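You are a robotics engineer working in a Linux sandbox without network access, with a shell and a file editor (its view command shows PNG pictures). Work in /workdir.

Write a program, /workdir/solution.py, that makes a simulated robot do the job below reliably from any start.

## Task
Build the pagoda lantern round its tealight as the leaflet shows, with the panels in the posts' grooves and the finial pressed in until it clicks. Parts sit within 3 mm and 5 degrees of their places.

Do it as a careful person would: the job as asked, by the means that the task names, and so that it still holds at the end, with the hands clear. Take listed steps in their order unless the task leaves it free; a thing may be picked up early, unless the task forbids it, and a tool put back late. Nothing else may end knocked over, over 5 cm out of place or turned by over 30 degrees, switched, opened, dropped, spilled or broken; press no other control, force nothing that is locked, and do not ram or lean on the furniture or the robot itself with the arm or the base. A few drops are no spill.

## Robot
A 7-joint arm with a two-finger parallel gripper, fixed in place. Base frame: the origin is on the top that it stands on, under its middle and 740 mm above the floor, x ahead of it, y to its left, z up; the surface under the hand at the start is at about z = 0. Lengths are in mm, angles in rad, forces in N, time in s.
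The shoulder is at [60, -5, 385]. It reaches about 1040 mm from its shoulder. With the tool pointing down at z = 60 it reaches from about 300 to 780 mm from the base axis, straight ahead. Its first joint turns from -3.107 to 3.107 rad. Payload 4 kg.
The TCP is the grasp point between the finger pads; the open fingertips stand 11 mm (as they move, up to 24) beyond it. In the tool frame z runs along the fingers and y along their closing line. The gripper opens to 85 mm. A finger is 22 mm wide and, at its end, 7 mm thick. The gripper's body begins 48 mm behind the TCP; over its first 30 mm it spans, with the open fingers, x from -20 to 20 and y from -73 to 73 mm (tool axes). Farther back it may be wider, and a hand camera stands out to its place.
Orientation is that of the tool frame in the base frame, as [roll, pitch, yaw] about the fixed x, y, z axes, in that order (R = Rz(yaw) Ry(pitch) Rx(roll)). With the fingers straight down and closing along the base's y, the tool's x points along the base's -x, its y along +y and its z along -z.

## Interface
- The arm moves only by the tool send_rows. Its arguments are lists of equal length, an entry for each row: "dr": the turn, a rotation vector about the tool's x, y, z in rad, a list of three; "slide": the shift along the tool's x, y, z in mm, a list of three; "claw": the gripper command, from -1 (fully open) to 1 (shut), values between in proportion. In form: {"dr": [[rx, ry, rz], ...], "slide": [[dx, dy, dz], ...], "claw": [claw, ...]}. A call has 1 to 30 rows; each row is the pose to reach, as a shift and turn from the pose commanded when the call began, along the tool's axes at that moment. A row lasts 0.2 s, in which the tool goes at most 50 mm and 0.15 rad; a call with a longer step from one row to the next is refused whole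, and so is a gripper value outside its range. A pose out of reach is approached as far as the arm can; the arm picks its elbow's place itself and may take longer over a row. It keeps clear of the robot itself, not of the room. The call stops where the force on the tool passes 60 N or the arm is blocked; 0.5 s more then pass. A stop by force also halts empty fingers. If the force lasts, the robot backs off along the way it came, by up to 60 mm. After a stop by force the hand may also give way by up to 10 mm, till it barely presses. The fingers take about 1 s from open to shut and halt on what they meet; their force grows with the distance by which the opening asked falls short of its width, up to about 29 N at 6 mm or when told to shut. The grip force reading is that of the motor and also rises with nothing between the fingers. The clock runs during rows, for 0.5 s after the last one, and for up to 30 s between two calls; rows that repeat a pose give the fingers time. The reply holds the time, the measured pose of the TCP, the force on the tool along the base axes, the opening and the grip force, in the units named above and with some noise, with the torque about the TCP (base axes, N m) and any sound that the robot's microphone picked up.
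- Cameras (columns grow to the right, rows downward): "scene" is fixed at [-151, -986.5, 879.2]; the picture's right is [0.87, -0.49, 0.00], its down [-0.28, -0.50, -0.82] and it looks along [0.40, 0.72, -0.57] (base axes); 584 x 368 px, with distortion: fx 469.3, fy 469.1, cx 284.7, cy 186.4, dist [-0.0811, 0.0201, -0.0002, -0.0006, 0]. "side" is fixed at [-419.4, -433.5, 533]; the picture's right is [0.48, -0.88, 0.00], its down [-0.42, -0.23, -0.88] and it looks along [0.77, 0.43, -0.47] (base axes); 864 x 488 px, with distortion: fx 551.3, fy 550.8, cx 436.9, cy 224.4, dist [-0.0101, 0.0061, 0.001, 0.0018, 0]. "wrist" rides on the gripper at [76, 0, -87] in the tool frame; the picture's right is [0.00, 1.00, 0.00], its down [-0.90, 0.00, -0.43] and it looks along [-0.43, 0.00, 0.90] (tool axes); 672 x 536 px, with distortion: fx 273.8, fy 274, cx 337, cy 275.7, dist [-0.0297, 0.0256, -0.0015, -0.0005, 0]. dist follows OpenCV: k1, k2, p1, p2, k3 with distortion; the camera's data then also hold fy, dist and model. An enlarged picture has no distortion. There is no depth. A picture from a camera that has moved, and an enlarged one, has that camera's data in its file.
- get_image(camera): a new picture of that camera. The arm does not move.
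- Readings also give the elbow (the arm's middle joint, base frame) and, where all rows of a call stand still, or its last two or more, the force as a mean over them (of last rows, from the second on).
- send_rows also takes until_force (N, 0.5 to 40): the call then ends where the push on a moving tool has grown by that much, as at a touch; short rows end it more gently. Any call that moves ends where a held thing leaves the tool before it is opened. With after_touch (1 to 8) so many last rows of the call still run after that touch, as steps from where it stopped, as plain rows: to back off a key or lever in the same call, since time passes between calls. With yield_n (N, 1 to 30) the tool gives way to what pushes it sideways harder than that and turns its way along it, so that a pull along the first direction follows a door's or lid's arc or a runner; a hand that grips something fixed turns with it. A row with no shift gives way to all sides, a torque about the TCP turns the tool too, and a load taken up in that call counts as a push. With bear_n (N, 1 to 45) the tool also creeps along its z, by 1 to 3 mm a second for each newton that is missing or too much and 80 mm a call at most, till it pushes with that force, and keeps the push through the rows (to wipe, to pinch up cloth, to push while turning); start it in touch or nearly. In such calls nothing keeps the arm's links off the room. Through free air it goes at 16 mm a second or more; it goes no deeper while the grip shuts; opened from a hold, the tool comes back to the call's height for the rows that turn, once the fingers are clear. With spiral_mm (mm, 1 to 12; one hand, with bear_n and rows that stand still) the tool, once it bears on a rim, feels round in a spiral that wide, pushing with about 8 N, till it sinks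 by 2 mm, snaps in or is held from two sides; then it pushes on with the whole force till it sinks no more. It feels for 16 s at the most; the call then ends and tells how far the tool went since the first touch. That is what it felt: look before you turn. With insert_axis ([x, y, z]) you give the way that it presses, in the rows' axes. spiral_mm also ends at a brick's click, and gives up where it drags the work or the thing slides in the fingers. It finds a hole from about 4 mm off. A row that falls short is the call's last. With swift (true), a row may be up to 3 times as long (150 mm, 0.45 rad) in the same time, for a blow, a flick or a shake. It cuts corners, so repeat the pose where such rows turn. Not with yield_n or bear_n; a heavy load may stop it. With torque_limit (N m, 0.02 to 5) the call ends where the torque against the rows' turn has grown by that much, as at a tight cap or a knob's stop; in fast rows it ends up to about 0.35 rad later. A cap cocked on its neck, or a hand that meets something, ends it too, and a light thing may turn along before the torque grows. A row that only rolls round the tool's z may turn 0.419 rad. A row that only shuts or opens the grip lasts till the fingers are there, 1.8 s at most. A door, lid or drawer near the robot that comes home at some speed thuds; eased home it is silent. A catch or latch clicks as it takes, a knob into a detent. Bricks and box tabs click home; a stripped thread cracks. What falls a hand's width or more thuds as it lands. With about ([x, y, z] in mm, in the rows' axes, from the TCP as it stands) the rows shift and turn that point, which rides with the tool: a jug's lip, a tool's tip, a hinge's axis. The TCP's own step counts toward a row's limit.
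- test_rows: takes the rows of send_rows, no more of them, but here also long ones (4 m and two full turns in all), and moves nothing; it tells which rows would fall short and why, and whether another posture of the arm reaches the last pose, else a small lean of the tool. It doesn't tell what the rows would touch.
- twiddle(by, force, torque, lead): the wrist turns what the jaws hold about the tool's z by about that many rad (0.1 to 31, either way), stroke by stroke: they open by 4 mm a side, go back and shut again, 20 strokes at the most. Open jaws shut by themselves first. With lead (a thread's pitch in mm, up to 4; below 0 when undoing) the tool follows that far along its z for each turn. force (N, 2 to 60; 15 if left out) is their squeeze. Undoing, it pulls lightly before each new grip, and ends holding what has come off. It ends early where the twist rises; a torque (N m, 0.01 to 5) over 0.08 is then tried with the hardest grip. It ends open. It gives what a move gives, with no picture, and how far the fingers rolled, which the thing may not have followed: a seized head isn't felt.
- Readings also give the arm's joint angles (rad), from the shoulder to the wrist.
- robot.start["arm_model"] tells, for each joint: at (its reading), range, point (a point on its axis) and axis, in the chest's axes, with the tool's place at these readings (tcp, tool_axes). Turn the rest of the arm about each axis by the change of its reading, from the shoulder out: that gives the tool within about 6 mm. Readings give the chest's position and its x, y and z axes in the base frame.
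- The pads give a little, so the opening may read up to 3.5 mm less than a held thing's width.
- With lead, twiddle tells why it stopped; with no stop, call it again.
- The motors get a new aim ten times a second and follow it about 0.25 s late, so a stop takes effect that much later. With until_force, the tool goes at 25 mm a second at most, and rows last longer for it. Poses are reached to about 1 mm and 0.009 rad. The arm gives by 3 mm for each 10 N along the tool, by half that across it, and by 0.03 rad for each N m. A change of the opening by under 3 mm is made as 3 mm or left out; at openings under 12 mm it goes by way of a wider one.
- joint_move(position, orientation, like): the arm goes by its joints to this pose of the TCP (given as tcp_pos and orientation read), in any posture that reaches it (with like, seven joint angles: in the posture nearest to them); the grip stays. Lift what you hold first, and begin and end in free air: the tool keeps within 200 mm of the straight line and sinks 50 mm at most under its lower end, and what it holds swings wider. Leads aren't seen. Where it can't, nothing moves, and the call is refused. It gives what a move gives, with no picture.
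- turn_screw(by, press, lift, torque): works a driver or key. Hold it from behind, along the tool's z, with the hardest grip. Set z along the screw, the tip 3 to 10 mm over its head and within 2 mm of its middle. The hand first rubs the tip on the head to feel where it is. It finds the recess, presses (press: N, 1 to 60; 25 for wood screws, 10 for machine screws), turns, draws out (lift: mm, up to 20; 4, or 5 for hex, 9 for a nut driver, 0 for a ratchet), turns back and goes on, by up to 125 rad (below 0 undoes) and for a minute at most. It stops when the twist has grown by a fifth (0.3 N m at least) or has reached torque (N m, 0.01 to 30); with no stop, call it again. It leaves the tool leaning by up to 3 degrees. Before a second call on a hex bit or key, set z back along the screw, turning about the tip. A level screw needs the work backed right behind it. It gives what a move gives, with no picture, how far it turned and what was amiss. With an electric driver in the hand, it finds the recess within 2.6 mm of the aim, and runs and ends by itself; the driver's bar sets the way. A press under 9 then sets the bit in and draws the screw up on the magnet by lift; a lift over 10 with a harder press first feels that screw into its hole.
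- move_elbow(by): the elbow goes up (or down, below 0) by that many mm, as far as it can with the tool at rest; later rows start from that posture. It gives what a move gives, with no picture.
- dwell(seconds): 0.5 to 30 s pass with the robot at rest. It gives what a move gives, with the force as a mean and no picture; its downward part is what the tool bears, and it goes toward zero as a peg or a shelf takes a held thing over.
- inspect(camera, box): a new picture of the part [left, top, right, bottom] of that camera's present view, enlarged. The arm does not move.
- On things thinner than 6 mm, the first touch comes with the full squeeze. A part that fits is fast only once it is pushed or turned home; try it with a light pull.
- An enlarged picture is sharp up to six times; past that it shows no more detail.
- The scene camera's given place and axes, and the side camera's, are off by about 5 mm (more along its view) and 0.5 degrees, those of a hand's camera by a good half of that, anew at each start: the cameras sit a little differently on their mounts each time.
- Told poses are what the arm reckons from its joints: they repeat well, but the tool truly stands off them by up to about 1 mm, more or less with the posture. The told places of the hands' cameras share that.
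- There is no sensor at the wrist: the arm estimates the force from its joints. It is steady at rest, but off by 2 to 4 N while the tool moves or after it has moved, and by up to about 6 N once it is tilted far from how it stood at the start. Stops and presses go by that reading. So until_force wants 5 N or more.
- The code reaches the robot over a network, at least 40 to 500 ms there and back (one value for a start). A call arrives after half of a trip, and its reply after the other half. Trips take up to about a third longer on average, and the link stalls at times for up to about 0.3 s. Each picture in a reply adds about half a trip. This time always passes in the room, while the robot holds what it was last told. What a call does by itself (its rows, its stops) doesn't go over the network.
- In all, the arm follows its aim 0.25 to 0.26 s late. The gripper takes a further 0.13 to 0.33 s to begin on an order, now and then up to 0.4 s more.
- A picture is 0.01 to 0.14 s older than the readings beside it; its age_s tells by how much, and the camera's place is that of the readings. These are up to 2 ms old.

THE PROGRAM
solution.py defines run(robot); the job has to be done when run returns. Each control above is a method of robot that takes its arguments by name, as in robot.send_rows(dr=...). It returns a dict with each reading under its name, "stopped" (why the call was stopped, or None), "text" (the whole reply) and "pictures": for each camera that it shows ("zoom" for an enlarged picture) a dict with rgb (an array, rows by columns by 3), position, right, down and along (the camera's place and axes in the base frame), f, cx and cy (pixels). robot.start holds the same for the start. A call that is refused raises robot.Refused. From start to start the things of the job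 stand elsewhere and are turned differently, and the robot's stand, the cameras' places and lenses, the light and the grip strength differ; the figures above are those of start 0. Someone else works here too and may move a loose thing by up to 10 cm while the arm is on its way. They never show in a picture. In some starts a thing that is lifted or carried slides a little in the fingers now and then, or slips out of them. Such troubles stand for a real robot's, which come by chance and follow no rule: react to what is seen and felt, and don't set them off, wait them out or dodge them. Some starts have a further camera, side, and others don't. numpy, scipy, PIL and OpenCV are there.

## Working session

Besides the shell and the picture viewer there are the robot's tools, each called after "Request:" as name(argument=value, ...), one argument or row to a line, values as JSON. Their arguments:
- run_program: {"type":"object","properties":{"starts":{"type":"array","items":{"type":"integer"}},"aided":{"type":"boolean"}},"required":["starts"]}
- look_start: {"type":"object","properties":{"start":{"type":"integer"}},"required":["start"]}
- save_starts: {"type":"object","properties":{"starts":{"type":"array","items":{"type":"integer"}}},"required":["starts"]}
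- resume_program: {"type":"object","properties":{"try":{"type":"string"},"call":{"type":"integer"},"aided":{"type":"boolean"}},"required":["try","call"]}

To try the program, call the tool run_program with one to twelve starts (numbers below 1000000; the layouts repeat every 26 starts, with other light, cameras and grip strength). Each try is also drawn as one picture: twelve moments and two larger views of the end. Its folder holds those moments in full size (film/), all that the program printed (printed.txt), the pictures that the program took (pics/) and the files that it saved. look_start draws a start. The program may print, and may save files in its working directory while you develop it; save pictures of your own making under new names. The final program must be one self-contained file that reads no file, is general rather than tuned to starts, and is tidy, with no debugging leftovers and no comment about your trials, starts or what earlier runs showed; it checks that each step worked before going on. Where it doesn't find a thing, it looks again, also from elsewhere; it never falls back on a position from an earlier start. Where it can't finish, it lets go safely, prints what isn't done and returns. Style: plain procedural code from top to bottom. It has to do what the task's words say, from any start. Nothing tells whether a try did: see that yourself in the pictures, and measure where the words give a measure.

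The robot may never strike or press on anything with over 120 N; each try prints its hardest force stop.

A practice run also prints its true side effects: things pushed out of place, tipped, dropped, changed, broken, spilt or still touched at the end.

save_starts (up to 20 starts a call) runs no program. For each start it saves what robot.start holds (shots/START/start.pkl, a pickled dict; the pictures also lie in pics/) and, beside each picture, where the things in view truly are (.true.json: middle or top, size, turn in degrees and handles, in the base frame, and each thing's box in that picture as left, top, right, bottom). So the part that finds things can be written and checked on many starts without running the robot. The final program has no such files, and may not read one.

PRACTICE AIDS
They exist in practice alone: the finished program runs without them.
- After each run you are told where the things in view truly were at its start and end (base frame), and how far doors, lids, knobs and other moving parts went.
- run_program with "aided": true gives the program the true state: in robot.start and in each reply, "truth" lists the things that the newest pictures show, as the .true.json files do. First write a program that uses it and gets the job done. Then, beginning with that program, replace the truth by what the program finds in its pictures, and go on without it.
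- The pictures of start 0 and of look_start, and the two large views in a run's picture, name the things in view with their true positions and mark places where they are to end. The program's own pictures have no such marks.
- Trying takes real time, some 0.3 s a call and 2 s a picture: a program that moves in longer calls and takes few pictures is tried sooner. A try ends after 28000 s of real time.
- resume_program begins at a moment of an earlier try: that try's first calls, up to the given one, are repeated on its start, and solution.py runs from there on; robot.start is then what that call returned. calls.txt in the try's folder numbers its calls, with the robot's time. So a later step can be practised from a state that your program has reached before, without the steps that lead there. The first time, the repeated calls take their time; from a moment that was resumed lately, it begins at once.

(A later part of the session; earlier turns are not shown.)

```bash
cd /workdir; cat dev/src/70_handle.py dev/src/89_log.py; cat dev/build.sh dev/ev.sh dev/why.py dev/rp.py dev/resume.sh dev/sub.py
```

```text
# ---------------------------------------------------------------- taking parts
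# A pinch: the point on the part between the pads, how far below it the fingertips may go when the
# part stands, the part's width there, and the openings asked before and for the grip. The
# tealight is a thin cup that the full squeeze would dent.

Pinch = namedtuple('Pinch', 'point room width opening grip')
PINCH = {'tealight': Pinch(13 * Z, 5.5, 38, 48, 34.5), 'post': Pinch(103 * Z, 30, 16, 26, 0),
         'panel': Pinch(86 * Z, 30, 3, 13, 0), 'large roof': Pinch(49 * Z, 7.5, 54, 64, 0),
         'upper storey': Pinch(38 * Z, 20, 42, 52, 0), 'small roof': Pinch(40 * Z, 7, 24, 34, 0),
         'finial': Pinch(FINIAL_BALL * Z, 10, 21.6, 44, 0)}
LEANS = (0, 8, -8, 16, -16, 22, -22, 28, -28, 34, -34, 40, -40, 46, -46, 52, -52, 58, -58)
PAD_POINTS = [(0, inward) for inward in np.arange(11, 4, -0.5)] + [(across, 4.5) for across in range(1, 9)]


def variants(name):
    """The turns that leave a part looking the same."""
    turns = MODELS[name]['turns'] or 16
    return [pose(yaw=360.0 * k / turns) for k in range(turns)]


def backed(hands, distance):
    return hands @ pose(z=-distance)


def grasps(thing, skews):
    """The poses of the hand at which it could pinch the thing, the thing's poses in the hand, and
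    how unhandy each is. A light thing that is pinched at a skew turns square to the pads."""
    pinch = PINCH[thing['name']]
    point = apply(thing['pose'], pinch.point)
    room = pinch.room if tilt(thing['pose']) < 30 else point[2] - 1.5
    hands, grips, costs = [], [], []
    for skew, variant in product(skews, variants(thing['name'])):
        T = pose(*point, skew) @ pose(*-point) @ thing['pose']
        axis = (T @ variant)[:3, 1]
        for lean in LEANS * bool(abs(axis[2]) < 0.15):
            sin, cos = np.sin(np.radians(abs(lean))), np.cos(np.radians(lean))
            for across, inward in PAD_POINTS:
                excess = max((11 - across) * sin + inward * cos - room, 0)
                if not excess:
                    break
            hands.append(hand_pose(point + excess * Z, heading(axis) + 90, lean)
                         @ pose(-across * np.sign(lean), 0, inward - fingertip(pinch.width)))
            grips.append(inv(hands[-1]) @ T)
            costs.append(0.3 * abs(lean) + 0.5 * abs(skew))
    return np.array(hands).reshape(-1, 4, 4), np.array(grips).reshape(-1, 4, 4), np.array(costs)


def trouble(hands, thing, rise):
    """How awkward it is to work on the thing at each of these poses and to leave; infinite where it can't be done."""
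    cost, pinch = np.full(len(hands), np.inf), PINCH[thing['name']]
    stages = [hands, backed(hands, 25), backed(hands, 50), pose(z=rise) @ hands]
    reach = np.min([slack(stage) for stage in stages], axis=0)
    good, balls = reach > 0, hand_balls(pinch.opening)
    if good.any():
        tips = np.vstack([balls[:FINGER_BALLS], hand_balls(pinch.width)[:FINGER_BALLS]])
        fingers = np.min([clearance(stage[good], tips, (thing,)) for stage in stages], axis=0)
        body = np.min([clearance(stage[good], balls[FINGER_BALLS:], (thing,)) for stage in stages], axis=0)
        spin = np.degrees(np.abs(posture(hands[good])[0][:, 6]))
        cost[good] = np.where((fingers > 0.3) & (body > 2), 0.4 * np.maximum(30 - reach[good], 0) + 0.02 * spin
                              + np.maximum(16 - body, 0) + np.maximum(6 - fingers, 0), np.inf)
    return cost


def picks_of(thing, skews=(0,)):
    """Those grasps that can be made where the thing is, with their whole cost."""
    picks, grips, cost = grasps(thing, skews)
    if len(picks):
        cost += trouble(picks, thing, 30)
    for failed in thing.get('failed', ()):
        cost += 25 * (norm((picks[:, :3, :3] - failed[:3, :3]).reshape(-1, 9)) < 0.45)
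    return picks[cost < np.inf], grips[cost < np.inf], cost[cost < np.inf]


def plan(thing, goals, rise, skews=(0,)):
    """The best way to bring a thing to one of the goals: the cost, the pose of the hand that takes
    it, and the goal's number. None if there is no way."""
    picks, grips, cost = picks_of(thing, skews)
    if not len(picks):
        log('plan', thing['name'], 'no grasp')
        return None
    places = (np.array(goals)[None] @ inv(grips)[:, None]).reshape(-1, 4, 4)
    slant = np.degrees(np.arccos(np.clip(-places[:, 2, 2], -1, 1)))
    cost = np.repeat(cost, len(goals)) + trouble(places, thing, rise) + 0.3 * slant + 0.3 * np.maximum(slant - 60, 0)
    best = int(cost.argmin())
    log('plan', thing['name'], 'cost', cost[best], 'pick', polar(picks[best // len(goals)]).round(), 'place', polar(places[best]).round())
    return (cost[best], picks[best // len(goals)], best % len(goals)) if cost[best] < np.inf else None


def squared(name, grip):
    """The pose in the hand that a part takes when the pads shut on it."""
    point = apply(grip, PINCH[name].point)
    axis = max(((grip @ variant)[:3, 1] for variant in variants(name)), key=lambda a: a[1])
    return pose(point[0], 0, point[2]) @ twist(np.r_[0, 0, 0, turn_between(axis, Y)]) @ pose(*-point) @ grip


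def pinching(name):
    width = PINCH[name].width
    return max(width - 4, 1.2) < S['gap'] < width + 2 and S['reply']['grasp_force'] > 2.5


def holding():
    """Whether the part is still between the fingers. One that is not is let out of the reckoning."""
    thing = S['held']
    if thing is not None and not pinching(thing['name']):
        log('LOST', thing['name'], desc(S['hand']), 'true', true_of(thing))
        thing['pose'], S['held'] = S['hand'] @ S['grip'], None
    return S['held'] is not None


def lift():
    """Raise the held part straight up till it is clear of what it stood in."""
    thing = S['held']
    rises = np.array([16, 30, 45, 115])
    hands = np.array([raised(S['aim'], rise) for rise in rises])
    free = clearance(hands, part_balls(thing['name'], S['grip']), (thing,)) > 7
    rise = rises[free.argmax()] if free.any() else 30
    follow(np.concatenate([line(S['aim'], raised(S['aim'], min(rise, 24)), 4), line(raised(S['aim'], min(rise, 24)), raised(S['aim'], rise), 8)]))


def take(thing, pick):
    """Pinch a thing and lift it. Gives 'held', 'gone' if it is not where it was, or 'failed'."""
    name = thing['name']
    pinch, offset = PINCH[name], inv(thing['pose']) @ pick
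    top = outline(name, thing['pose'])[:, 2].max()
    lowest = apply(pick, [(x, 0, fingertip(pinch.opening)) for x in (-11, 11)])[:, 2].min()
    back = min((top + 10 - lowest) / -pick[2, 2], 50)
    thing.setdefault('failed', []).append(pick)
    set_gap(pinch.opening)
    if not travel(backed(pick, back)):
        log('NO ROUTE to pick', polar(S['hand']).round())
        return 'failed'
    T, share = measure(thing, snap(outline(name, thing['pose'], 8)), 2, 3)
    log('take', name, desc(T), 'moved', untwist(inv(thing['pose']) @ T)[:3], share, 'true', true_of(thing))
    if share < 0.45:
        return 'gone'
    thing['pose'] = T
    pick = T @ offset
    go(backed(pick, back))
    stopped = follow(np.concatenate([line(S['aim'], backed(pick, 5), 5), line(backed(pick, 5), pick, 1.7)]), until_force=8)
    if not stopped:
        log('open', S['gap'])
        set_gap(pinch.grip)
        log('gap', S['gap'], S['reply']['grasp_force'], untwist(inv(pick) @ S['hand'])[:3])
        if pinching(name):
            S['held'], S['grip'], thing['failed'] = thing, squared(name, inv(S['hand']) @ T), []
            lift()
            return 'held' if holding() else 'gone'
    log('TAKE FAILED', stopped, untwist(inv(pick) @ S['hand'])[:3])
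    set_gap(pinch.opening)
    go(backed(pick, back), 10)
    return 'failed'


# ---------------------------------------------------------------- putting parts in place

DITHER = [(0, 0), (0, 0), (1, 0), (-1, 0), (0, 0.8), (0, -0.8), (2, 0), (-2, 0), (3, 0), (-3, 0), (0, 1.6), (0, -1.6)]


def see_held(pic):
    """Measure how the held part sits in the fingers. Gives the share of its edges that were found."""
    thing = S['held']
    name, expected = thing['name'], S['hand'] @ S['grip']
    frame = pose(*apply(expected, PINCH[name].point), heading(S['hand'][:3, 1]) - 90)
    squeezed = S['hand'] @ np.diag([1, min(S['gap'] / PINCH[name].width, 1), 1, 1]) @ S['grip']
    fits = []
    for spread in ((0.6, 0.3, 3, 0.3, 1.5, 0.4), (3, 0.5, 8, 0.5, 7, 1)):
        if not fits or fits[0][1] < 0.65:
            fits.append(fit([pic], name, squeezed, frame, spread, in_the_way(thing)))
    T, share, _ = max(fits, key=lambda found: found[1])
    T = T @ inv(squeezed) @ expected
    d = untwist(inv(frame) @ T @ inv(expected) @ frame)
    log('held', name, d[:3], np.degrees(d[3:]), share)
    if share > 0.45:
        S['grip'], thing['pose'] = inv(S['hand']) @ T, T
    return share


def move_lantern(base, T):
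    """Take it that this part of the lantern stands at T, and the rest of the lantern with it."""
    change = T @ inv(base['pose'])
    for thing in S['things']:
        if thing.get('built'):
            thing['pose'] = change @ thing['pose']


def see_base(pic, base):
    """Measure the part of the lantern that takes the next one. False if it is not where it was."""
    T, share = measure(base, pic, 1.5, 1.0)
    log('base', base['name'], desc(T), untwist(inv(base['pose']) @ T)[:3], share)
    if share > 0.45:
        move_lantern(base, T)
    return share > 0.45


def find_lantern():
    """Look for the lantern from above, as it may have been moved."""
    top = (built('large roof') or built('plinth'))[0]
    standing = [thing for thing in S['things'] if thing.get('built')]
    for spin in (0, 80, -80):
        if look_down_on(middle(top), 330, spin):
            pic = snap()
            everything, S['things'] = S['things'], [thing for thing in S['things'] if not thing.get('built')]
            poses = [T for _, T in guesses([pic], top['name'], 3, middle(top), 160, top['pose'][2, 3])]
            S['things'] = everything
            for T in [top['pose']] + poses:
                T = min((T @ variant for variant in variants(top['name'])), key=lambda V: norm(untwist(inv(top['pose']) @ V)[3:]))
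                T, share = measure(dict(name=top['name'], pose=T), snap(outline(top['name'], T, 14)), 4, 6, (0,), standing)
                log('lantern', desc(T), share)
                if share > 0.55:
                    move_lantern(top, T)
                    return True
    return False


def see_posts(pic):
    for post in built('post'):
        T, share, _ = fit([pic], 'post', post['pose'], post['pose'] @ pose(z=16), (0.3, 0.3, 0.15, 0.5, 0.5, 1.5), in_the_way(post))
        log('  post top', apply(inv(built('plinth')[0]['pose']) @ T, POST_LENGTH * Z), share)
        if share > 0.6:
            post['pose'] = T


def entry_pose(name, seat):
    """Where a part must be as it enters. The posts' heads lead the panels and the large roof."""
    if name not in ('panel', 'large roof'):
        return seat
    heads = np.array([apply(inv(seat) @ post['pose'], POST_LENGTH * Z)[:2] for post in built('post')])
    if name == 'panel':
        heads = heads[np.abs(heads[:, 1]) < 20]
    due = np.sign(heads) * SOCKET_AT * (1, name != 'panel')
    yaw = (due[:, 0] * heads[:, 1] - due[:, 1] * heads[:, 0]).sum() / (due ** 2).sum()
    return seat @ pose(*heads.mean(axis=0), 0, np.degrees(yaw))


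def lower(entry, seat, depth):
    """Line the held part up over its place and lower it till it touches. Gives the height of its
    foot over the seat."""
    out = inv(S['grip'])
    go(raised(entry, depth + 12) @ out, 15)
    follow([raised(entry, depth + height) @ out for height in (9, 7, 5.5, 4.5)], until_force=7)
    e = untwist(inv(entry) @ S['hand'] @ S['grip'])
    log('  lined up', e[:2], np.degrees(e[3:]))
    heights = np.r_[np.arange(depth + 3.5, depth - 3, -0.8), np.arange(depth - 3, 3, -4.8), np.arange(min(3, depth - 3), -4, -1)]
    way = untwist(inv(entry) @ seat)
    hands = np.array([raised(entry @ twist(way * np.clip(1 - h / depth, 0, 1)), h) @ out for h in heights])
    for force in (6, 12):
        stopped = follow(hands[hands[:, 2, 3] < S['aim'][2, 3]], until_force=force)
        e = untwist(inv(seat) @ S['hand'] @ S['grip'])
        log('  lowered', e[:3], np.degrees(e[3:]), bool(stopped), S['reply']['wrist_force'])
        if not 2 < e[2] < depth - 3 or not holding():
            break
    return e[2]


def let_go():
    thing = S['held']
    thing['pose'], S['held'] = S['hand'] @ S['grip'], None
    set_gap(PINCH[thing['name']].opening)
    go(backed(S['aim'], 36), 6)


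def seated(thing, seat):
    """Look whether the part that was let go sits in its place: True, False, or None if it is not seen there."""
    name = thing['name']
    for again in (False, True):
        if again and not look_down_on(apply(seat, PINCH[name].point), 220):
            break
        pic, frame = snap(outline(name, seat, 8)), seat @ pose(*PINCH[name].point / 2)
        T, share, _ = fit([pic], name, seat, frame, (0.8, 0.8, 1, 0.8, 0.8, 1), in_the_way(thing))
        if share < 0.7:
            other = fit([pic], name, seat, frame, (3, 3, 5, 6, 6, 4), in_the_way(thing))
            T, share = other[:2] if other[1] > share + 0.15 else (T, share)
        off = inv(seat) @ T
        log('placed', name, desc(off), share, 'true', true_of(dict(thing, pose=T)))
        if share > 0.5:
            thing['pose'] = T
            return bool(norm(off[:2, 3]) < 2.8 and off[2, 3] < (7 if name == 'finial' else 2.8)
                        and tilt(off) < {'post': 4.5, 'finial': 12}.get(name, 2.5))
    return None


def put(base, local, depth, view):
    """Put the held part on its base at that pose in the base's frame; it goes in by depth.
    Gives 'placed', 'gone' if the part is lost, or 'failed'."""
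    thing = S['held']
    name = thing['name']
    for dither in DITHER:
        over = raised(base['pose'] @ local, depth + view[2]) @ inv(S['grip'])
        away, outward = np.cross(over[:3, 1], Z), base['pose'][:3, :2] @ local[:2, 3] / SOCKET_AT
        aside = view[0] * away + view[1] * outward
        there = any(travel(shifted(over, share * aside)) for share in (1, 0.5, 0) if holding())
        if not holding():
            return 'gone'
        if not there:
            log('NO ROUTE to place', polar(S['hand']).round())
            return 'failed'
        thing['pose'] = S['hand'] @ S['grip']
        pic = snap(np.vstack([outline(name, thing['pose'], 3), outline(base['name'], base['pose'], 3)]))
        see_held(pic)
        if not see_base(pic, base):
            before = base['pose']
            if not find_lantern():
                return 'failed' if holding() else 'gone'
            if norm(before[:3, 3] - base['pose'][:3, 3]) > 3 or not travel(over):
                continue
        if name in ('panel', 'large roof'):
            see_posts(pic)
        seat = base['pose'] @ local
        entry = shifted(entry_pose(name, seat), dither[0] * away + dither[1] * over[:3, 1])
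        S['clicked'] = False
        height = lower(entry, seat, depth)
        if not holding():
            break
        if height < depth - 2.5:
            let_go()
            break
        log('MISSED', name, height)
        go(raised(S['aim'], 10), 3)
    else:
        return 'failed'
    return {True: 'placed', False: 'failed', None: 'gone'}[seated(thing, seat)]


def press_home(finial):
    """Press the finial's tip down with a shut fingertip till it clicks."""
    set_gap(0)
    for _ in range(3):
        if S['clicked']:
            break
        tip = apply(finial['pose'], 48 * Z)
        bearing = heading(tip - SHOULDER)
        hands = [hand_pose(tip, bearing + spin, lean) @ pose(0, 3.5, -fingertip(0))
                 for lean in (0, 8, -8, 16, -16) for spin in (0, 45, -45, 90, -90, 135, -135)]
        if not first_clear([raised(T, 22) for T in hands], 8):
            return False
        over = inv(finial['pose']) @ raised(S['aim'], -22)
        T, share, _ = fit([snap(outline('finial', finial['pose'], 12))], 'finial', finial['pose'], finial['pose'],
                          (0.8, 0.8, 1, 1.5, 1.5, 0.01), in_the_way(finial))
        log('finial', desc(T), share)
        touch = shifted(finial['pose'] @ over, (apply(T, 48 * Z) - tip) * (share > 0.5))
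        go(raised(touch, 6), 5)
        go(raised(touch, -8), 1, until_force=6)
        log('touch', S['hand'][:3, 3] - touch[:3, 3], S['reply']['wrist_force'])
        start = S['aim']
        for depth in np.arange(3, 18, 2.0):
            if S['reply']['wrist_force'][2] > (25 if S['clicked'] else 48) or go(raised(start, -depth), 1):
                break
            log('press', depth, S['hand'][:3, 3] - touch[:3, 3], S['reply']['wrist_force'], S['clicked'])
        go(raised(touch, 22), 4)
    return S['clicked']


def desc(T):
    return np.r_[T[:3, 3], Rotation.from_matrix(T[:3, :3]).as_euler('xyz', degrees=True)].round(2)


def log(*a):
    import time
    np.set_printoptions(suppress=True, linewidth=200, precision=2)
    print('[%d %.0f %.0f]' % (getattr(S.get('robot'), 'calls', 0), S.get('reply', {}).get('clock', 0), time.process_time()),
          *[round(float(v), 2) if isinstance(v, (float, np.floating)) else v for v in a], file=open('log.txt', 'a'), flush=True)


KNOWN = ('stopped', 'text', 'clock', 'tcp_pos', 'orientation', 'wrist_force', 'ft_torque', 'finger_gap', 'grasp_force', 'joint angles', 'elbow',
         "joints allow a turn about the tool's z of", 'chest position', 'chest axes', 'truth', 'pictures', 'taken', 'mean force', 'stops so far')


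def true_of(thing):
    key = thing['name'].split()[-1] if 'roof' not in thing['name'] else thing['name']
    found = [t for t in S.get('truth', []) if key in t['name']]
    if not found:
        return None
    t = min(found, key=lambda t: norm(np.array(t['centre']) - middle(thing)))
    return t['centre'], t['yaw'], t['tilt'], t['foot_top_z']


class Counted:
    def __init__(self, robot, calls=0):
        self.robot, self.calls, self.start, self.Refused = robot, calls, robot.start, robot.Refused

    def __getattr__(self, name):
        def call(**k):
            r = getattr(self.robot, name)(**k)
            self.calls += 1
            if 'joint angles' in r:
                print(self.calls, name, np.round(r['tcp_pos']), np.round(r['joint angles'], 2), r['finger_gap'], r['grasp_force'], file=open('joints.txt', 'a'))
            if r.get('truth'):
                S['truth'] = r['truth']
            extra = {key: v for key, v in r.items() if key not in KNOWN and not key.startswith('stopped in') and 'times; it' not in key}
            if (r.get('stopped') and 'as much as was asked' not in r['stopped']) or (extra and name != 'move_elbow'):
                log('REPLY', name, r.get('stopped'), extra)
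            return r
        return call


def checkpoint(tag):
    import pickle
    slim = lambda p: {k: (v.astype(np.uint8) if k == 'rgb' else v) for k, v in p.items() if k in ('rgb', 'f', 'centre', 'told', 'hand', 'gap', 'wood')}
    state = {k: v for k, v in S.items() if k not in ('robot', 'distance', 'wide', 'fixed', 'lens', 'filled', 'reply')}
    state.update(filled=np.packbits(S['filled']), lens=slim(S['lens']), calls=S['robot'].calls, reply={k: v for k, v in S['reply'].items() if k != 'pictures'})
    import gzip
    pickle.dump(state, gzip.open('state_%s_%d.pkl.gz' % (tag, S['robot'].calls), 'wb', 1))


def restore(path):
    import pickle, gzip
    S.clear()
    S.update(pickle.load(gzip.open(path, 'rb')))
    S['filled'] = np.unpackbits(S['filled'])[:np.prod(MAP_CELLS)].reshape(MAP_CELLS).astype(bool)
    S['lens']['rgb'] = S['lens']['rgb'].astype(np.float32)
    S['wide'], S['fixed'] = [], []
    S.setdefault('clicked', False)
    carve([])


plain_fit = fit


def fit(pics, name, T, prior, spread, others=(), coarse=True):
    import pickle, sys
    found = plain_fit(pics, name, T, prior, spread, others, coarse)
    if 'robot' in S:
        frames = [sys._getframe(k).f_code.co_name for k in (1, 2, 3, 4)]
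        record = dict(pic={k: pics[0][k] for k in ('f', 'centre', 'told', 'hand', 'gap')}, args=(name, T, prior, spread, others, coarse), found=found[:2],
                      frames=frames, mount=S['mount'], wood=S['wood'], calls=S['robot'].calls, true=true_of(dict(name=name, pose=found[0])))
        pickle.dump(record, open('fits.pkl', 'ab'))
    return found


def report():
    import resource
    log('END rss', resource.getrusage(resource.RUSAGE_SELF).ru_maxrss // 1000)
#!/bin/bash
# usage: build.sh [extra files]  -> solution.py
cd /workdir; cat dev/src/[0-9]*.py "$@" > solution.py; python3 -m py_compile solution.py && wc -l solution.py
#!/bin/bash
# usage: ev.sh run  -> notable events of each start
for d in /workdir/runs/$1_start*; do echo "== $(basename $d) $(tail -n1 $d/log.txt | cut -c1-40) | $(tail -n1 $d/printed.txt | cut -c1-100)"; grep -E "LOST|MISSED|NO ROUTE|TAKE FAILED|REPLY|lantern|set down|NOTE" $d/log.txt | grep -v "'heard': 'snap'" | sed 's/  */ /g; s/the commanded pose now.*got//' | cut -c1-${W:-170} | head -n ${2:-8}; done
exec(open('/workdir/dev/rp.py').read())
def last_state(run):
    fs=sorted(glob.glob('/workdir/runs/%s/state_*'%run),key=lambda f:int(f.split('_')[-1].split('.')[0])); restore(fs[-1]); return fs[-1]
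def why(hands,width,thing,leans=None,top=8):
    balls=hand_balls(PINCH[thing["name"]].opening); rows=[]
    stages=[hands,backed(hands,25),backed(hands,50),pose(z=30)@hands]
    reach=np.min([slack(s) for s in stages],axis=0)
    fing=np.min([clearance(s,balls[:FINGER_BALLS],(thing,)) for s in stages],axis=0)
    body=np.min([clearance(s,balls[FINGER_BALLS:],(thing,)) for s in stages],axis=0)
    D=S['distance']; S['distance']=D*0+200
    body2=np.min([clearance(s,balls[FINGER_BALLS:],(thing,)) for s in stages],axis=0); S['distance']=D
    for i in np.argsort(-np.minimum(np.minimum(reach,body2),10))[:top]:
        print(polar(hands[i]).round(),None if leans is None else leans[i],'reach %.0f fingers %.1f body %.1f nomap %.1f'%(reach[i],fing[i],body[i],body2[i]))
def hmap(k=4,box=None):
    F=S['distance']==0
    H=F.shape[2]-np.argmax(F[:,:,::-1],axis=2); H[~F.any(axis=2)]=0
    im=cv2.applyColorMap((H*8).astype(np.uint8),cv2.COLORMAP_JET)[:,:,::-1].copy(); im[S['walls']<0]//=3
    for t in S['things']:
        c=np.rint((middle(t)[:2]-MAP_CORNER[:2])/CELL).astype(int); im[c[0],c[1]]=255
    im[46,90]=(255,0,255)
    return cv2.resize(im[::-1,::-1],None,fx=k,fy=k,interpolation=0)
exec(open('/workdir/dev/st.py').read())
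def records(run):
    out=[]; f=open('/workdir/runs/%s/fits.pkl'%run,'rb')
    idx=[(json.load(open(j)),j[:-5]) for j in sorted(glob.glob('/workdir/runs/%s/pics/*.json'%run)) if 'true' not in j]
    pos=np.array([c['position'] for c,_ in idx]); lens=np.array([(c['f'],c['cx'],c['cy']) for c,_ in idx])
    while True:
        try: r=pickle.load(f)
        except EOFError: break
        p=r['pic']; d=norm(pos-p['told'][:3,3])+norm(lens-np.r_[p['f'],p['centre']])
        r['file']=idx[int(d.argmin())][1]; r['run']=run; r['name']=r['args'][0]; out.append(r)
    return out
_c={}
def pic_of(r):
    S['mount'],S['wood']=r['mount'],r['wood']
    if _c.get('f')!=r['file']: _c.update(f=r['file'],p=picture(raw_of(r['file']),False))
    _c['p'].update(r['pic']); return _c['p']
def refit(r): return fit([pic_of(r)],*r['args'])
def show(r,T=None,k=1):
    im=draw(pic_of(r),[(r['name'],r['found'][0] if T is None else T)],r['args'][4],k)
    cv2.putText(im,'%s %d %s %.2f'%(r['run'],r['calls'],r['frames'][1] if r['frames'][0]=='measure' else r['frames'][0],r['found'][1]),(4,22),0,0.7,(255,255,0),2); return im
#!/bin/bash
# usage: resume.sh state-file  -> solution.py that goes on from that state
cd /workdir; cat > /tmp/res.py <<EOT


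def run(robot):
    restore('/workdir/$1')
    S["robot"] = Counted(robot, S["calls"])
    undone = finish(STEPS[len([t for t in S['things'] if t.get('built')]) - 1:])
    withdraw()
    print(undone)
EOT
dev/build.sh /tmp/res.py
def sub(f,a,b):
    f='/workdir/dev/src/'+[x for x in __import__('os').listdir('/workdir/dev/src') if x.startswith(str(f))][0]
    s=open(f).read(); assert s.count(a)==1,(f,a,s.count(a)); open(f,'w').write(s.replace(a,b))
def between(f,a,b,new):
    f='/workdir/dev/src/'+[x for x in __import__('os').listdir('/workdir/dev/src') if x.startswith(str(f))][0]
    s=open(f).read(); i=s.index(a); j=s.index(b,i) if b else len(s); open(f,'w').write(s[:i]+new+s[j:])
```

Request:
run_program(
  starts=[3,5,6,19,20,21,23,24],
  aided=true,
)

```text
start 3: the program ran to its end; ended at 836 s after 343 calls; force stops 0; side effects: none; picture: runs/028_start3/film.png
truly, at the start (base frame, mm): lantern plinth middle [428.0, 20.0, 12.0], turned 180.0 degrees; battery tealight middle [133.0, -457.0, 17.0], turned -46.0 degrees; grooved post middle [704.0, 216.0, 66.0], turned -135.0 degrees; fretwork panel middle [581.0, 319.0, 57.0], turned -135.0 degrees; grooved post middle [666.0, 178.0, 66.0], turned -135.0 degrees; fretwork panel middle [501.0, 240.0, 57.0], turned -135.0 degrees; grooved post middle [628.0, 140.0, 66.0], turned -135.0 degrees; fretwork panel middle [637.0, 262.0, 57.0], turned -135.0 degrees; grooved post middle [590.0, 102.0, 66.0], turned -135.0 degrees; fretwork panel middle [558.0, 183.0, 57.0], turned -135.0 degrees; large roof middle [152.0, -187.0, 27.0], turned -131.0 degrees; upper storey middle [361.0, -139.0, 25.0], turned -124.0 degrees; small roof middle [37.0, -332.0, 23.0], turned -38.0 degrees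; brass finial middle [206.0, -277.0, 10.0], turned 39.0 degrees; leaflet middle [760.0, -32.0, 133.0], turned -139.0 degrees
truly, at the end (base frame, mm): lantern plinth middle [428.0, 20.0, 12.0], turned 180.0 degrees; battery tealight middle [428.0, 20.0, 35.0], turned 12.0 degrees; grooved post middle [384.0, 64.0, 66.0], turned 90.0 degrees; fretwork panel middle [429.0, 64.0, 73.0], turned 180.0 degrees; grooved post middle [473.0, 64.0, 66.0], turned 180.0 degrees; fretwork panel middle [384.0, 21.0, 73.0], turned -90.0 degrees; grooved post middle [473.0, -24.0, 66.0], turned 180.0 degrees; fretwork panel middle [428.0, -24.0, 73.0], turned 180.0 degrees; grooved post middle [384.0, -24.0, 66.0], turned -180.0 degrees; fretwork panel middle [473.0, 21.0, 73.0], turned -90.0 degrees; large roof middle [429.0, 21.0, 144.0], turned -90.0 degrees; upper storey middle [429.0, 21.0, 187.0], turned -90.0 degrees; small roof middle [430.0, 20.0, 228.0], turned 90.0 degrees; brass finial middle [430.0, 20.0, 264.0], turned -45.0 degrees
The lantern is built and the finial clicked.

start 5: the program ran to its end; ended at 952 s after 360 calls; force stops 0; side effects: none; picture: runs/028_start5/film.png
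truly, at the start (base frame, mm): lantern plinth middle [396.0, 25.0, 12.0], turned 116.0 degrees; battery tealight middle [180.0, 53.0, 17.0], turned -168.0 degrees; grooved post middle [570.0, -351.0, 66.0], turned 135.0 degrees; fretwork panel middle [672.0, -227.0, 57.0], turned 135.0 degrees; grooved post middle [532.0, -313.0, 66.0], turned 135.0 degrees; fretwork panel middle [593.0, -148.0, 57.0], turned 135.0 degrees; grooved post middle [494.0, -274.0, 66.0], turned 135.0 degrees; fretwork panel middle [616.0, -284.0, 57.0], turned 135.0 degrees; grooved post middle [455.0, -236.0, 66.0], turned 135.0 degrees; fretwork panel middle [537.0, -204.0, 57.0], turned 135.0 degrees; large roof middle [231.0, 231.0, 27.0], turned 127.0 degrees; small roof middle [23.0, 331.0, 23.0], turned -25.0 degrees; brass finial middle [280.0, 102.0, 10.0], turned 128.0 degrees
truly, at the end (base frame, mm): lantern plinth middle [396.0, 25.0, 12.0], turned 116.0 degrees; battery tealight middle [396.0, 25.0, 35.0], turned 173.0 degrees; grooved post middle [375.0, -34.0, 66.0], turned -154.0 degrees; fretwork panel middle [357.0, 5.0, 73.0], turned 115.0 degrees; grooved post middle [455.0, 4.0, 66.0], turned -154.0 degrees; fretwork panel middle [436.0, 44.0, 73.0], turned 116.0 degrees; grooved post middle [417.0, 83.0, 66.0], turned -154.0 degrees; fretwork panel middle [416.0, -15.0, 73.0], turned -154.0 degrees; grooved post middle [337.0, 45.0, 66.0], turned -155.0 degrees; fretwork panel middle [377.0, 65.0, 73.0], turned -154.0 degrees; large roof middle [397.0, 26.0, 144.0], turned -154.0 degrees; upper storey middle [29.0, -158.0, 25.0], turned -114.0 degrees; small roof middle [23.0, 331.0, 23.0], turned -25.0 degrees; brass finial middle [280.0, 102.0, 10.0],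 turned 128.0 degrees
Not done: upper storey not in place

start 6: the program ran to its end; ended at 832 s after 372 calls; force stops 0; side effects: none; picture: runs/028_start6/film.png
truly, at the start (base frame, mm): lantern plinth middle [348.0, 103.0, 12.0], turned 5.0 degrees; battery tealight middle [394.0, -322.0, 17.0], turned -29.0 degrees; grooved post middle [704.0, 216.0, 66.0], turned -135.0 degrees; fretwork panel middle [581.0, 319.0, 57.0], turned -135.0 degrees; grooved post middle [666.0, 178.0, 66.0], turned -135.0 degrees; fretwork panel middle [501.0, 240.0, 57.0], turned -135.0 degrees; grooved post middle [628.0, 140.0, 66.0], turned -135.0 degrees; fretwork panel middle [637.0, 262.0, 57.0], turned -135.0 degrees; grooved post middle [590.0, 102.0, 66.0], turned -135.0 degrees; fretwork panel middle [558.0, 183.0, 57.0], turned -135.0 degrees; large roof middle [125.0, -218.0, 27.0], turned -127.0 degrees; upper storey middle [251.0, -50.0, 25.0], turned -121.0 degrees; small roof middle [29.0, -402.0, 23.0], turned 55.0 degrees; brass finial middle [243.0, -337.0, 10.0], turned 7.0 degrees; leaflet middle [783.0, -75.0, 133.0], turned -129.0 degrees
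truly, at the end (base frame, mm): lantern plinth middle [348.0, 103.0, 12.0], turned 5.0 degrees; battery tealight middle [348.0, 104.0, 35.0], turned 43.0 degrees; grooved post middle [300.0, 143.0, 66.0], turned -175.0 degrees; grooved post middle [396.0, 64.0, 66.0], turned -175.0 degrees; fretwork panel middle [352.0, 60.0, 73.0], turned -174.0 degrees; grooved post middle [309.0, 55.0, 66.0], turned -174.0 degrees; fretwork panel middle [305.0, 99.0, 73.0], turned -85.0 degrees; grooved post middle [388.0, 152.0, 66.0], turned -175.0 degrees; fretwork panel middle [392.0, 108.0, 73.0], turned -84.0 degrees; large roof middle [348.0, 103.0, 144.0], turned -84.0 degrees; upper storey middle [348.0, 103.0, 187.0], turned -85.0 degrees; small roof middle [349.0, 104.0, 228.0], turned -85.0 degrees; brass finial middle [349.0, 104.0, 264.0], turned 115.0 degrees
The lantern is built and the finial clicked.

start 19: the program ran to its end; ended at 814 s after 390 calls; force stops 0; side effects: none; picture: runs/028_start19/film.png
truly, at the start (base frame, mm): lantern plinth middle [282.0, 183.0, 12.0], turned 166.0 degrees; battery tealight middle [433.0, -373.0, 17.0], turned -120.0 degrees; grooved post middle [295.0, 551.0, 66.0], turned -90.0 degrees; fretwork panel middle [135.0, 536.0, 57.0], turned -90.0 degrees; grooved post middle [295.0, 497.0, 66.0], turned -90.0 degrees; fretwork panel middle [135.0, 424.0, 57.0], turned -90.0 degrees; grooved post middle [295.0, 443.0, 66.0], turned -90.0 degrees; fretwork panel middle [215.0, 536.0, 57.0], turned -90.0 degrees; grooved post middle [295.0, 389.0, 66.0], turned -90.0 degrees; fretwork panel middle [215.0, 424.0, 57.0], turned -90.0 degrees; large roof middle [231.0, -40.0, 27.0], turned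 -63.0 degrees; upper storey middle [471.0, -203.0, 25.0], turned -179.0 degrees; small roof middle [75.0, -326.0, 23.0], turned -129.0 degrees; brass finial middle [383.0, -71.0, 10.0], turned -117.0 degrees; leaflet middle [576.0, 448.0, 133.0], turned -89.0 degrees
truly, at the end (base frame, mm): lantern plinth middle [282.0, 183.0, 12.0], turned 166.0 degrees; battery tealight middle [283.0, 183.0, 35.0], turned 23.0 degrees; grooved post middle [336.0, 215.0, 66.0], turned -104.0 degrees; grooved post middle [250.0, 236.0, 66.0], turned -104.0 degrees; fretwork panel middle [293.0, 226.0, 73.0], turned 166.0 degrees; fretwork panel middle [240.0, 194.0, 73.0], turned -104.0 degrees; grooved post middle [229.0, 151.0, 66.0], turned -104.0 degrees; large roof middle [283.0, 183.0, 144.0], turned -14.0 degrees; upper storey middle [283.0, 183.0, 187.0], turned -104.0 degrees; small roof middle [282.0, 184.0, 228.0], turned 76.0 degrees; brass finial middle [282.0, 184.0, 264.0], turned -96.0 degrees
The lantern is built and the finial clicked.

start 20: the program ran to its end; ended at 688 s after 289 calls; force stops 0; side effects: none; picture: runs/028_start20/film.png
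truly, at the start (base frame, mm): lantern plinth middle [101.0, 375.0, 12.0], turned 169.0 degrees; battery tealight middle [334.0, -54.0, 17.0], turned 138.0 degrees; grooved post middle [345.0, 651.0, 66.0], turned -90.0 degrees; fretwork panel middle [185.0, 636.0, 57.0], turned -90.0 degrees; grooved post middle [345.0, 597.0, 66.0], turned -90.0 degrees; fretwork panel middle [185.0, 524.0, 57.0], turned -90.0 degrees; grooved post middle [345.0, 543.0, 66.0], turned -90.0 degrees; fretwork panel middle [265.0, 636.0, 57.0], turned -90.0 degrees; grooved post middle [345.0, 489.0, 66.0], turned -90.0 degrees; fretwork panel middle [265.0, 524.0, 57.0], turned -90.0 degrees; large roof middle [284.0, 156.0, 27.0], turned 17.0 degrees; upper storey middle [552.0, -73.0, 25.0], turned -161.0 degrees; small roof middle [143.0, -202.0, 23.0], turned -103.0 degrees; brass finial middle [470.0, 50.0, 10.0], turned -105.0 degrees; leaflet middle [526.0, 528.0, 133.0], turned -77.0 degrees
truly, at the end (base frame, mm): lantern plinth middle [101.0, 375.0, 12.0], turned 169.0 degrees; battery tealight middle [101.0, 375.0, 35.0], turned -165.0 degrees; grooved post middle [50.0, 341.0, 66.0], turned 79.0 degrees; fretwork panel middle [185.0, 636.0, 57.0], turned -90.0 degrees; grooved post middle [66.0, 427.0, 66.0], turned 79.0 degrees; fretwork panel middle [94.0, 333.0, 73.0], turned 169.0 degrees; grooved post middle [136.0, 324.0, 66.0], turned 169.0 degrees; fretwork panel middle [109.0, 419.0, 73.0], turned -11.0 degrees; grooved post middle [153.0, 410.0, 66.0], turned -101.0 degrees; fretwork panel middle [144.0, 368.0, 73.0], turned -101.0 degrees; large roof middle [284.0, 156.0, 27.0], turned 17.0 degrees; upper storey middle [552.0, -73.0, 25.0], turned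 -161.0 degrees; small roof middle [143.0, -202.0, 23.0], turned -103.0 degrees; brass finial middle [470.0, 50.0, 10.0], turned -105.0 degrees
Not done: panel not in place

start 21: the program ran to its end; ended at 773 s after 349 calls; force stops 0; side effects: none; picture: runs/028_start21/film.png
truly, at the start (base frame, mm): lantern plinth middle [412.0, 248.0, 12.0], turned 164.0 degrees; battery tealight middle [311.0, -203.0, 17.0], turned -49.0 degrees; grooved post middle [775.0, 287.0, 66.0], turned -135.0 degrees; fretwork panel middle [651.0, 390.0, 57.0], turned -135.0 degrees; grooved post middle [737.0, 249.0, 66.0], turned -135.0 degrees; fretwork panel middle [572.0, 310.0, 57.0], turned -135.0 degrees; grooved post middle [699.0, 211.0, 66.0], turned -135.0 degrees; fretwork panel middle [708.0, 333.0, 57.0], turned -135.0 degrees; grooved post middle [660.0, 173.0, 66.0], turned -135.0 degrees; fretwork panel middle [629.0, 254.0, 57.0], turned -135.0 degrees; large roof middle [525.0, -132.0, 27.0], turned 46.0 degrees; upper storey middle [453.0, -265.0, 25.0], turned -178.0 degrees; small roof middle [141.0, -335.0, 23.0], turned -147.0 degrees; brass finial middle [267.0, -161.0, 10.0], turned -137.0 degrees
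truly, at the end (base frame, mm): lantern plinth middle [412.0, 248.0, 12.0], turned 164.0 degrees; battery tealight middle [413.0, 249.0, 35.0], turned 25.0 degrees; grooved post middle [442.0, 194.0, 66.0], turned 74.0 degrees; fretwork panel middle [399.0, 207.0, 73.0], turned -16.0 degrees; grooved post middle [467.0, 278.0, 66.0], turned 164.0 degrees; fretwork panel middle [455.0, 236.0, 73.0], turned -107.0 degrees; grooved post middle [358.0, 219.0, 66.0], turned 164.0 degrees; fretwork panel middle [370.0, 260.0, 73.0], turned 74.0 degrees; grooved post middle [383.0, 303.0, 66.0], turned 163.0 degrees; fretwork panel middle [425.0, 291.0, 73.0], turned 164.0 degrees; large roof middle [413.0, 249.0, 144.0], turned 164.0 degrees; upper storey middle [413.0, 249.0, 187.0], turned -106.0 degrees; small roof middle [413.0, 249.0, 228.0], turned -16.0 degrees; brass finial middle [413.0, 249.0, 264.0], turned -46.0 degrees
The lantern is built and the finial clicked.

start 23: the program ran to its end; ended at 643 s after 306 calls; force stops 0; side effects: none; picture: runs/028_start23/film.png
truly, at the start (base frame, mm): lantern plinth middle [376.0, -138.0, 12.0], turned -147.0 degrees; battery tealight middle [226.0, -119.0, 17.0], turned -31.0 degrees; grooved post middle [570.0, -351.0, 66.0], turned 135.0 degrees; fretwork panel middle [672.0, -227.0, 57.0], turned 135.0 degrees; grooved post middle [532.0, -313.0, 66.0], turned 135.0 degrees; fretwork panel middle [593.0, -148.0, 57.0], turned 135.0 degrees; grooved post middle [494.0, -274.0, 66.0], turned 135.0 degrees; fretwork panel middle [616.0, -284.0, 57.0], turned 135.0 degrees; grooved post middle [455.0, -236.0, 66.0], turned 135.0 degrees; fretwork panel middle [537.0, -204.0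, 57.0], turned 135.0 degrees; large roof middle [306.0, 148.0, 27.0], turned 145.0 degrees; upper storey middle [-4.0, 308.0, 25.0], turned 73.0 degrees; small roof middle [158.0, 376.0, 23.0], turned 105.0 degrees; brass finial middle [142.0, 64.0, 10.0], turned 81.0 degrees; leaflet middle [387.0, -456.0, 133.0], turned 138.0 degrees
truly, at the end (base frame, mm): lantern plinth middle [377.0, -138.0, 12.0], turned -147.0 degrees; battery tealight middle [376.0, -138.0, 35.0], turned 2.0 degrees; grooved post middle [316.0, -125.0, 66.0], turned 124.0 degrees; fretwork panel middle [353.0, -100.0, 73.0], turned -147.0 degrees; grooved post middle [438.0, -150.0, 66.0], turned 123.0 degrees; fretwork panel middle [340.0, -162.0, 73.0], turned 123.0 degrees; grooved post middle [389.0, -77.0, 66.0], turned 123.0 degrees; fretwork panel middle [414.0, -113.0, 73.0], turned 123.0 degrees; grooved post middle [364.0, -198.0, 66.0], turned 124.0 degrees; fretwork panel middle [401.0, -173.0, 73.0], turned -147.0 degrees; large roof middle [378.0, -137.0, 144.0], turned -57.0 degrees; upper storey middle [-4.0, 308.0, 25.0], turned 73.0 degrees; small roof middle [158.0, 376.0, 23.0], turned 105.0 degrees; brass finial middle [142.0, 64.0, 10.0], turned 81.0 degrees
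Not done: upper storey not in place

start 24: the program ran to its end; ended at 789 s after 364 calls; force stops 0; side effects: none; picture: runs/028_start24/film.png
truly, at the start (base frame, mm): lantern plinth middle [512.0, 59.0, 12.0], turned -162.0 degrees; battery tealight middle [344.0, -34.0, 17.0], turned 2.0 degrees; grooved post middle [570.0, -351.0, 66.0], turned 135.0 degrees; fretwork panel middle [672.0, -227.0, 57.0], turned 135.0 degrees; grooved post middle [532.0, -313.0, 66.0], turned 135.0 degrees; fretwork panel middle [593.0, -148.0, 57.0], turned 135.0 degrees; grooved post middle [494.0, -274.0, 66.0], turned 135.0 degrees; fretwork panel middle [616.0, -284.0, 57.0], turned 135.0 degrees; grooved post middle [455.0, -236.0, 66.0], turned 135.0 degrees; fretwork panel middle [537.0, -204.0, 57.0], turned 135.0 degrees; large roof middle [203.0, 227.0, 27.0], turned 134.0 degrees; upper storey middle [199.0, -105.0, 25.0], turned -170.0 degrees; small roof middle [103.0, 431.0, 23.0], turned 106.0 degrees; brass finial middle [304.0, 151.0, 10.0], turned -117.0 degrees; leaflet middle [366.0, -459.0, 133.0], turned 122.0 degrees
truly, at the end (base frame, mm): lantern plinth middle [512.0, 59.0, 12.0], turned -162.0 degrees; battery tealight middle [512.0, 59.0, 35.0], turned 20.0 degrees; grooved post middle [457.0, 87.0, 66.0], turned 108.0 degrees; fretwork panel middle [525.0, 17.0, 73.0], turned -162.0 degrees; grooved post middle [484.0, 3.0, 66.0], turned -162.0 degrees; fretwork panel middle [471.0, 46.0, 73.0], turned -72.0 degrees; grooved post middle [568.0, 31.0, 66.0], turned -162.0 degrees; fretwork panel middle [498.0, 101.0, 73.0], turned -162.0 degrees; grooved post middle [541.0, 114.0, 66.0], turned -162.0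 degrees; fretwork panel middle [555.0, 72.0, 73.0], turned 108.0 degrees; large roof middle [513.0, 59.0, 144.0], turned -162.0 degrees; upper storey middle [513.0, 59.0, 187.0], turned 108.0 degrees; small roof middle [514.0, 59.0, 228.0], turned 108.0 degrees; brass finial middle [514.0, 59.0, 264.0], turned 124.0 degrees
The lantern is built and the finial clicked.
```

```bash
cd /workdir; dev/ev.sh 028; for s in 5 20 23; do echo; tail -n 8 runs/028_start$s/log.txt | cut -c1-200; done; cat dev/st.py dev/maps.py
```

```text
== 028_start19 [390 814 46] END rss 417 | The lantern is built and the finial clicked.
[199 408 31] MISSED panel 103.34
[205 418 31] MISSED panel 103.4
[211 427 32] MISSED panel 103.58
[217 437 33] MISSED panel 103.73
[223 447 34] MISSED panel 103.46
[229 456 35] MISSED panel 104.17
[235 466 36] MISSED panel 103.97
== 028_start20 [289 688 38] END rss 425 | Not done: panel not in place
== 028_start21 [349 773 41] END rss 425 | The lantern is built and the finial clicked.
== 028_start23 [306 643 41] END rss 426 | Not done: upper storey not in place
== 028_start24 [364 789 43] END rss 417 | The lantern is built and the finial clicked.
== 028_start3 [343 836 42] END rss 414 | The lantern is built and the finial clicked.
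[143 341 28] MISSED post 16.35
== 028_start5 [360 952 44] END rss 424 | Not done: upper storey not in place
[183 471 29] MISSED post 15.21
== 028_start6 [372 832 44] END rss 418 | The lantern is built and the finial clicked.
[341 759 42] set down 0.87

[334 864 40] survey [-20. 599. 380.   0. -22.   0.]
[336 869 40] survey [-50. 599. 379.  -0. -22.   0.]
[343 892 42] examine upper storey [-230.   725.     7.5] -> [-236.46  731.93    0.25   -0.02    0.03    7.49] 0.18
[351 922 43] examine upper storey [  35. -160.   30.] -> [  29.08 -158.13    0.67    0.     -0.02   65.79] 0.97
[351 922 43] plan upper storey no grasp
[354 926 43] examine holder [  -5. -175.    0.] -> [  -4.65 -174.68    0.04   -0.      0.     -3.43] 0.21
[359 946 44] plan upper storey no grasp
[360 952 44] END rss 424

[287 679 37] plan panel cost inf pick [-83. 504. 106.  -0.  -0.  53.] place [ 90. 383. 123.   0.  -0. 169.]
[287 679 37] plan panel cost inf pick [-83. 504. 106.  -0.  -0.  83.] place [ 90. 383. 123.   0.  -0. 169.]
[287 679 37] plan panel cost inf pick [-83. 504. 106.   0.  -0. 113.] place [ 90. 383. 123.   0.  -0. 169.]
[287 679 37] plan panel cost inf pick [-83. 504. 106.   0.  -0. 143.] place [ 90. 383. 123.   0.  -0. 169.]
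[287 679 37] plan panel cost inf pick [-83. 504. 106.  -0.   0.  -7.] place [ 90. 383. 123.   0.  -0. -11.]
[287 679 37] plan panel cost inf pick [ -83.  504.  106.    0.    0. -157.] place [ 90. 383. 123.   0.  -0. 169.]
[287 679 37] plan panel cost inf pick [ -83.  504.  106.    0.    0. -127.] place [ 90. 383. 123.   0.  -0. 169.]
[289 688 38] END rss 425

[291 615 38] examine holder [-25.  282.5   0. ] -> [-26.35 286.36  -0.04  -0.    -0.    -6.3 ] 0.2
[292 615 38] examine holder [-92.5 382.5   0. ] -> [-94.38 380.78  -0.04  -0.01  -0.    45.79] 0.18
[293 615 39] examine holder [-107.5  362.5    0. ] -> [-105.62  358.47   -0.07   -0.01   -0.     11.96] 0.33
[302 636 40] examine holder [ 502.5 -205.     0. ] -> [ 502.65 -205.68    0.02    0.      0.     44.98] 0.34
[303 636 41] examine holder [ 520.  -182.5    0. ] -> [ 515.07 -179.58    0.04   -0.      0.01   45.04] 0.45
[304 636 41] examine holder [ 520.  -142.5    0. ] -> [ 518.78 -148.56   -0.02    0.     -0.     44.95] 0.08
[304 636 41] plan upper storey no grasp
[306 643 41] END rss 426
exec(open('/workdir/dev/off.py').read())
def log(*a): print(*a)
def state(run, tag):
    restore(glob.glob('/workdir/runs/%s/state_%s_*.pkl.gz' % (run, tag))[0])
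def zoom(run, n, gap=85.):
    f = glob.glob('/workdir/runs/%s/pics/%03d_*.png' % (run, n))[0][:-4]
    return load(f, gap)
exec(open('/workdir/dev/why.py').read())
ims=[]
for run in sys.argv[1:]:
    st=int(run.split('start')[1]); setup(st%26); restore(glob.glob('/workdir/runs/%s/state_1_*'%run)[0])
    S['filled']=np.ones(MAP_CELLS,bool); S['table'][:]=False
    S['filled'][box_distance(grid_points(CELL, 80), np.eye(4), np.array(STAND)) < 50] = False
    fixed=[load(f[:-4],hand=False) for f in glob.glob('runs/%s/pics/000_s*.png'%run)]
    for p in fixed: p['wood']=wood_colour(p)
    pics=[load(f[:-4]) for f in sorted(glob.glob('runs/%s/pics/*_wrist.png'%run))[2:20]]
    map_walls(fixed+pics); carve(fixed+pics); im=hmap(2.5); cv2.putText(im,run,(3,14),0,0.5,(255,255,255)); ims.append(im)
sheet(ims,4)
```

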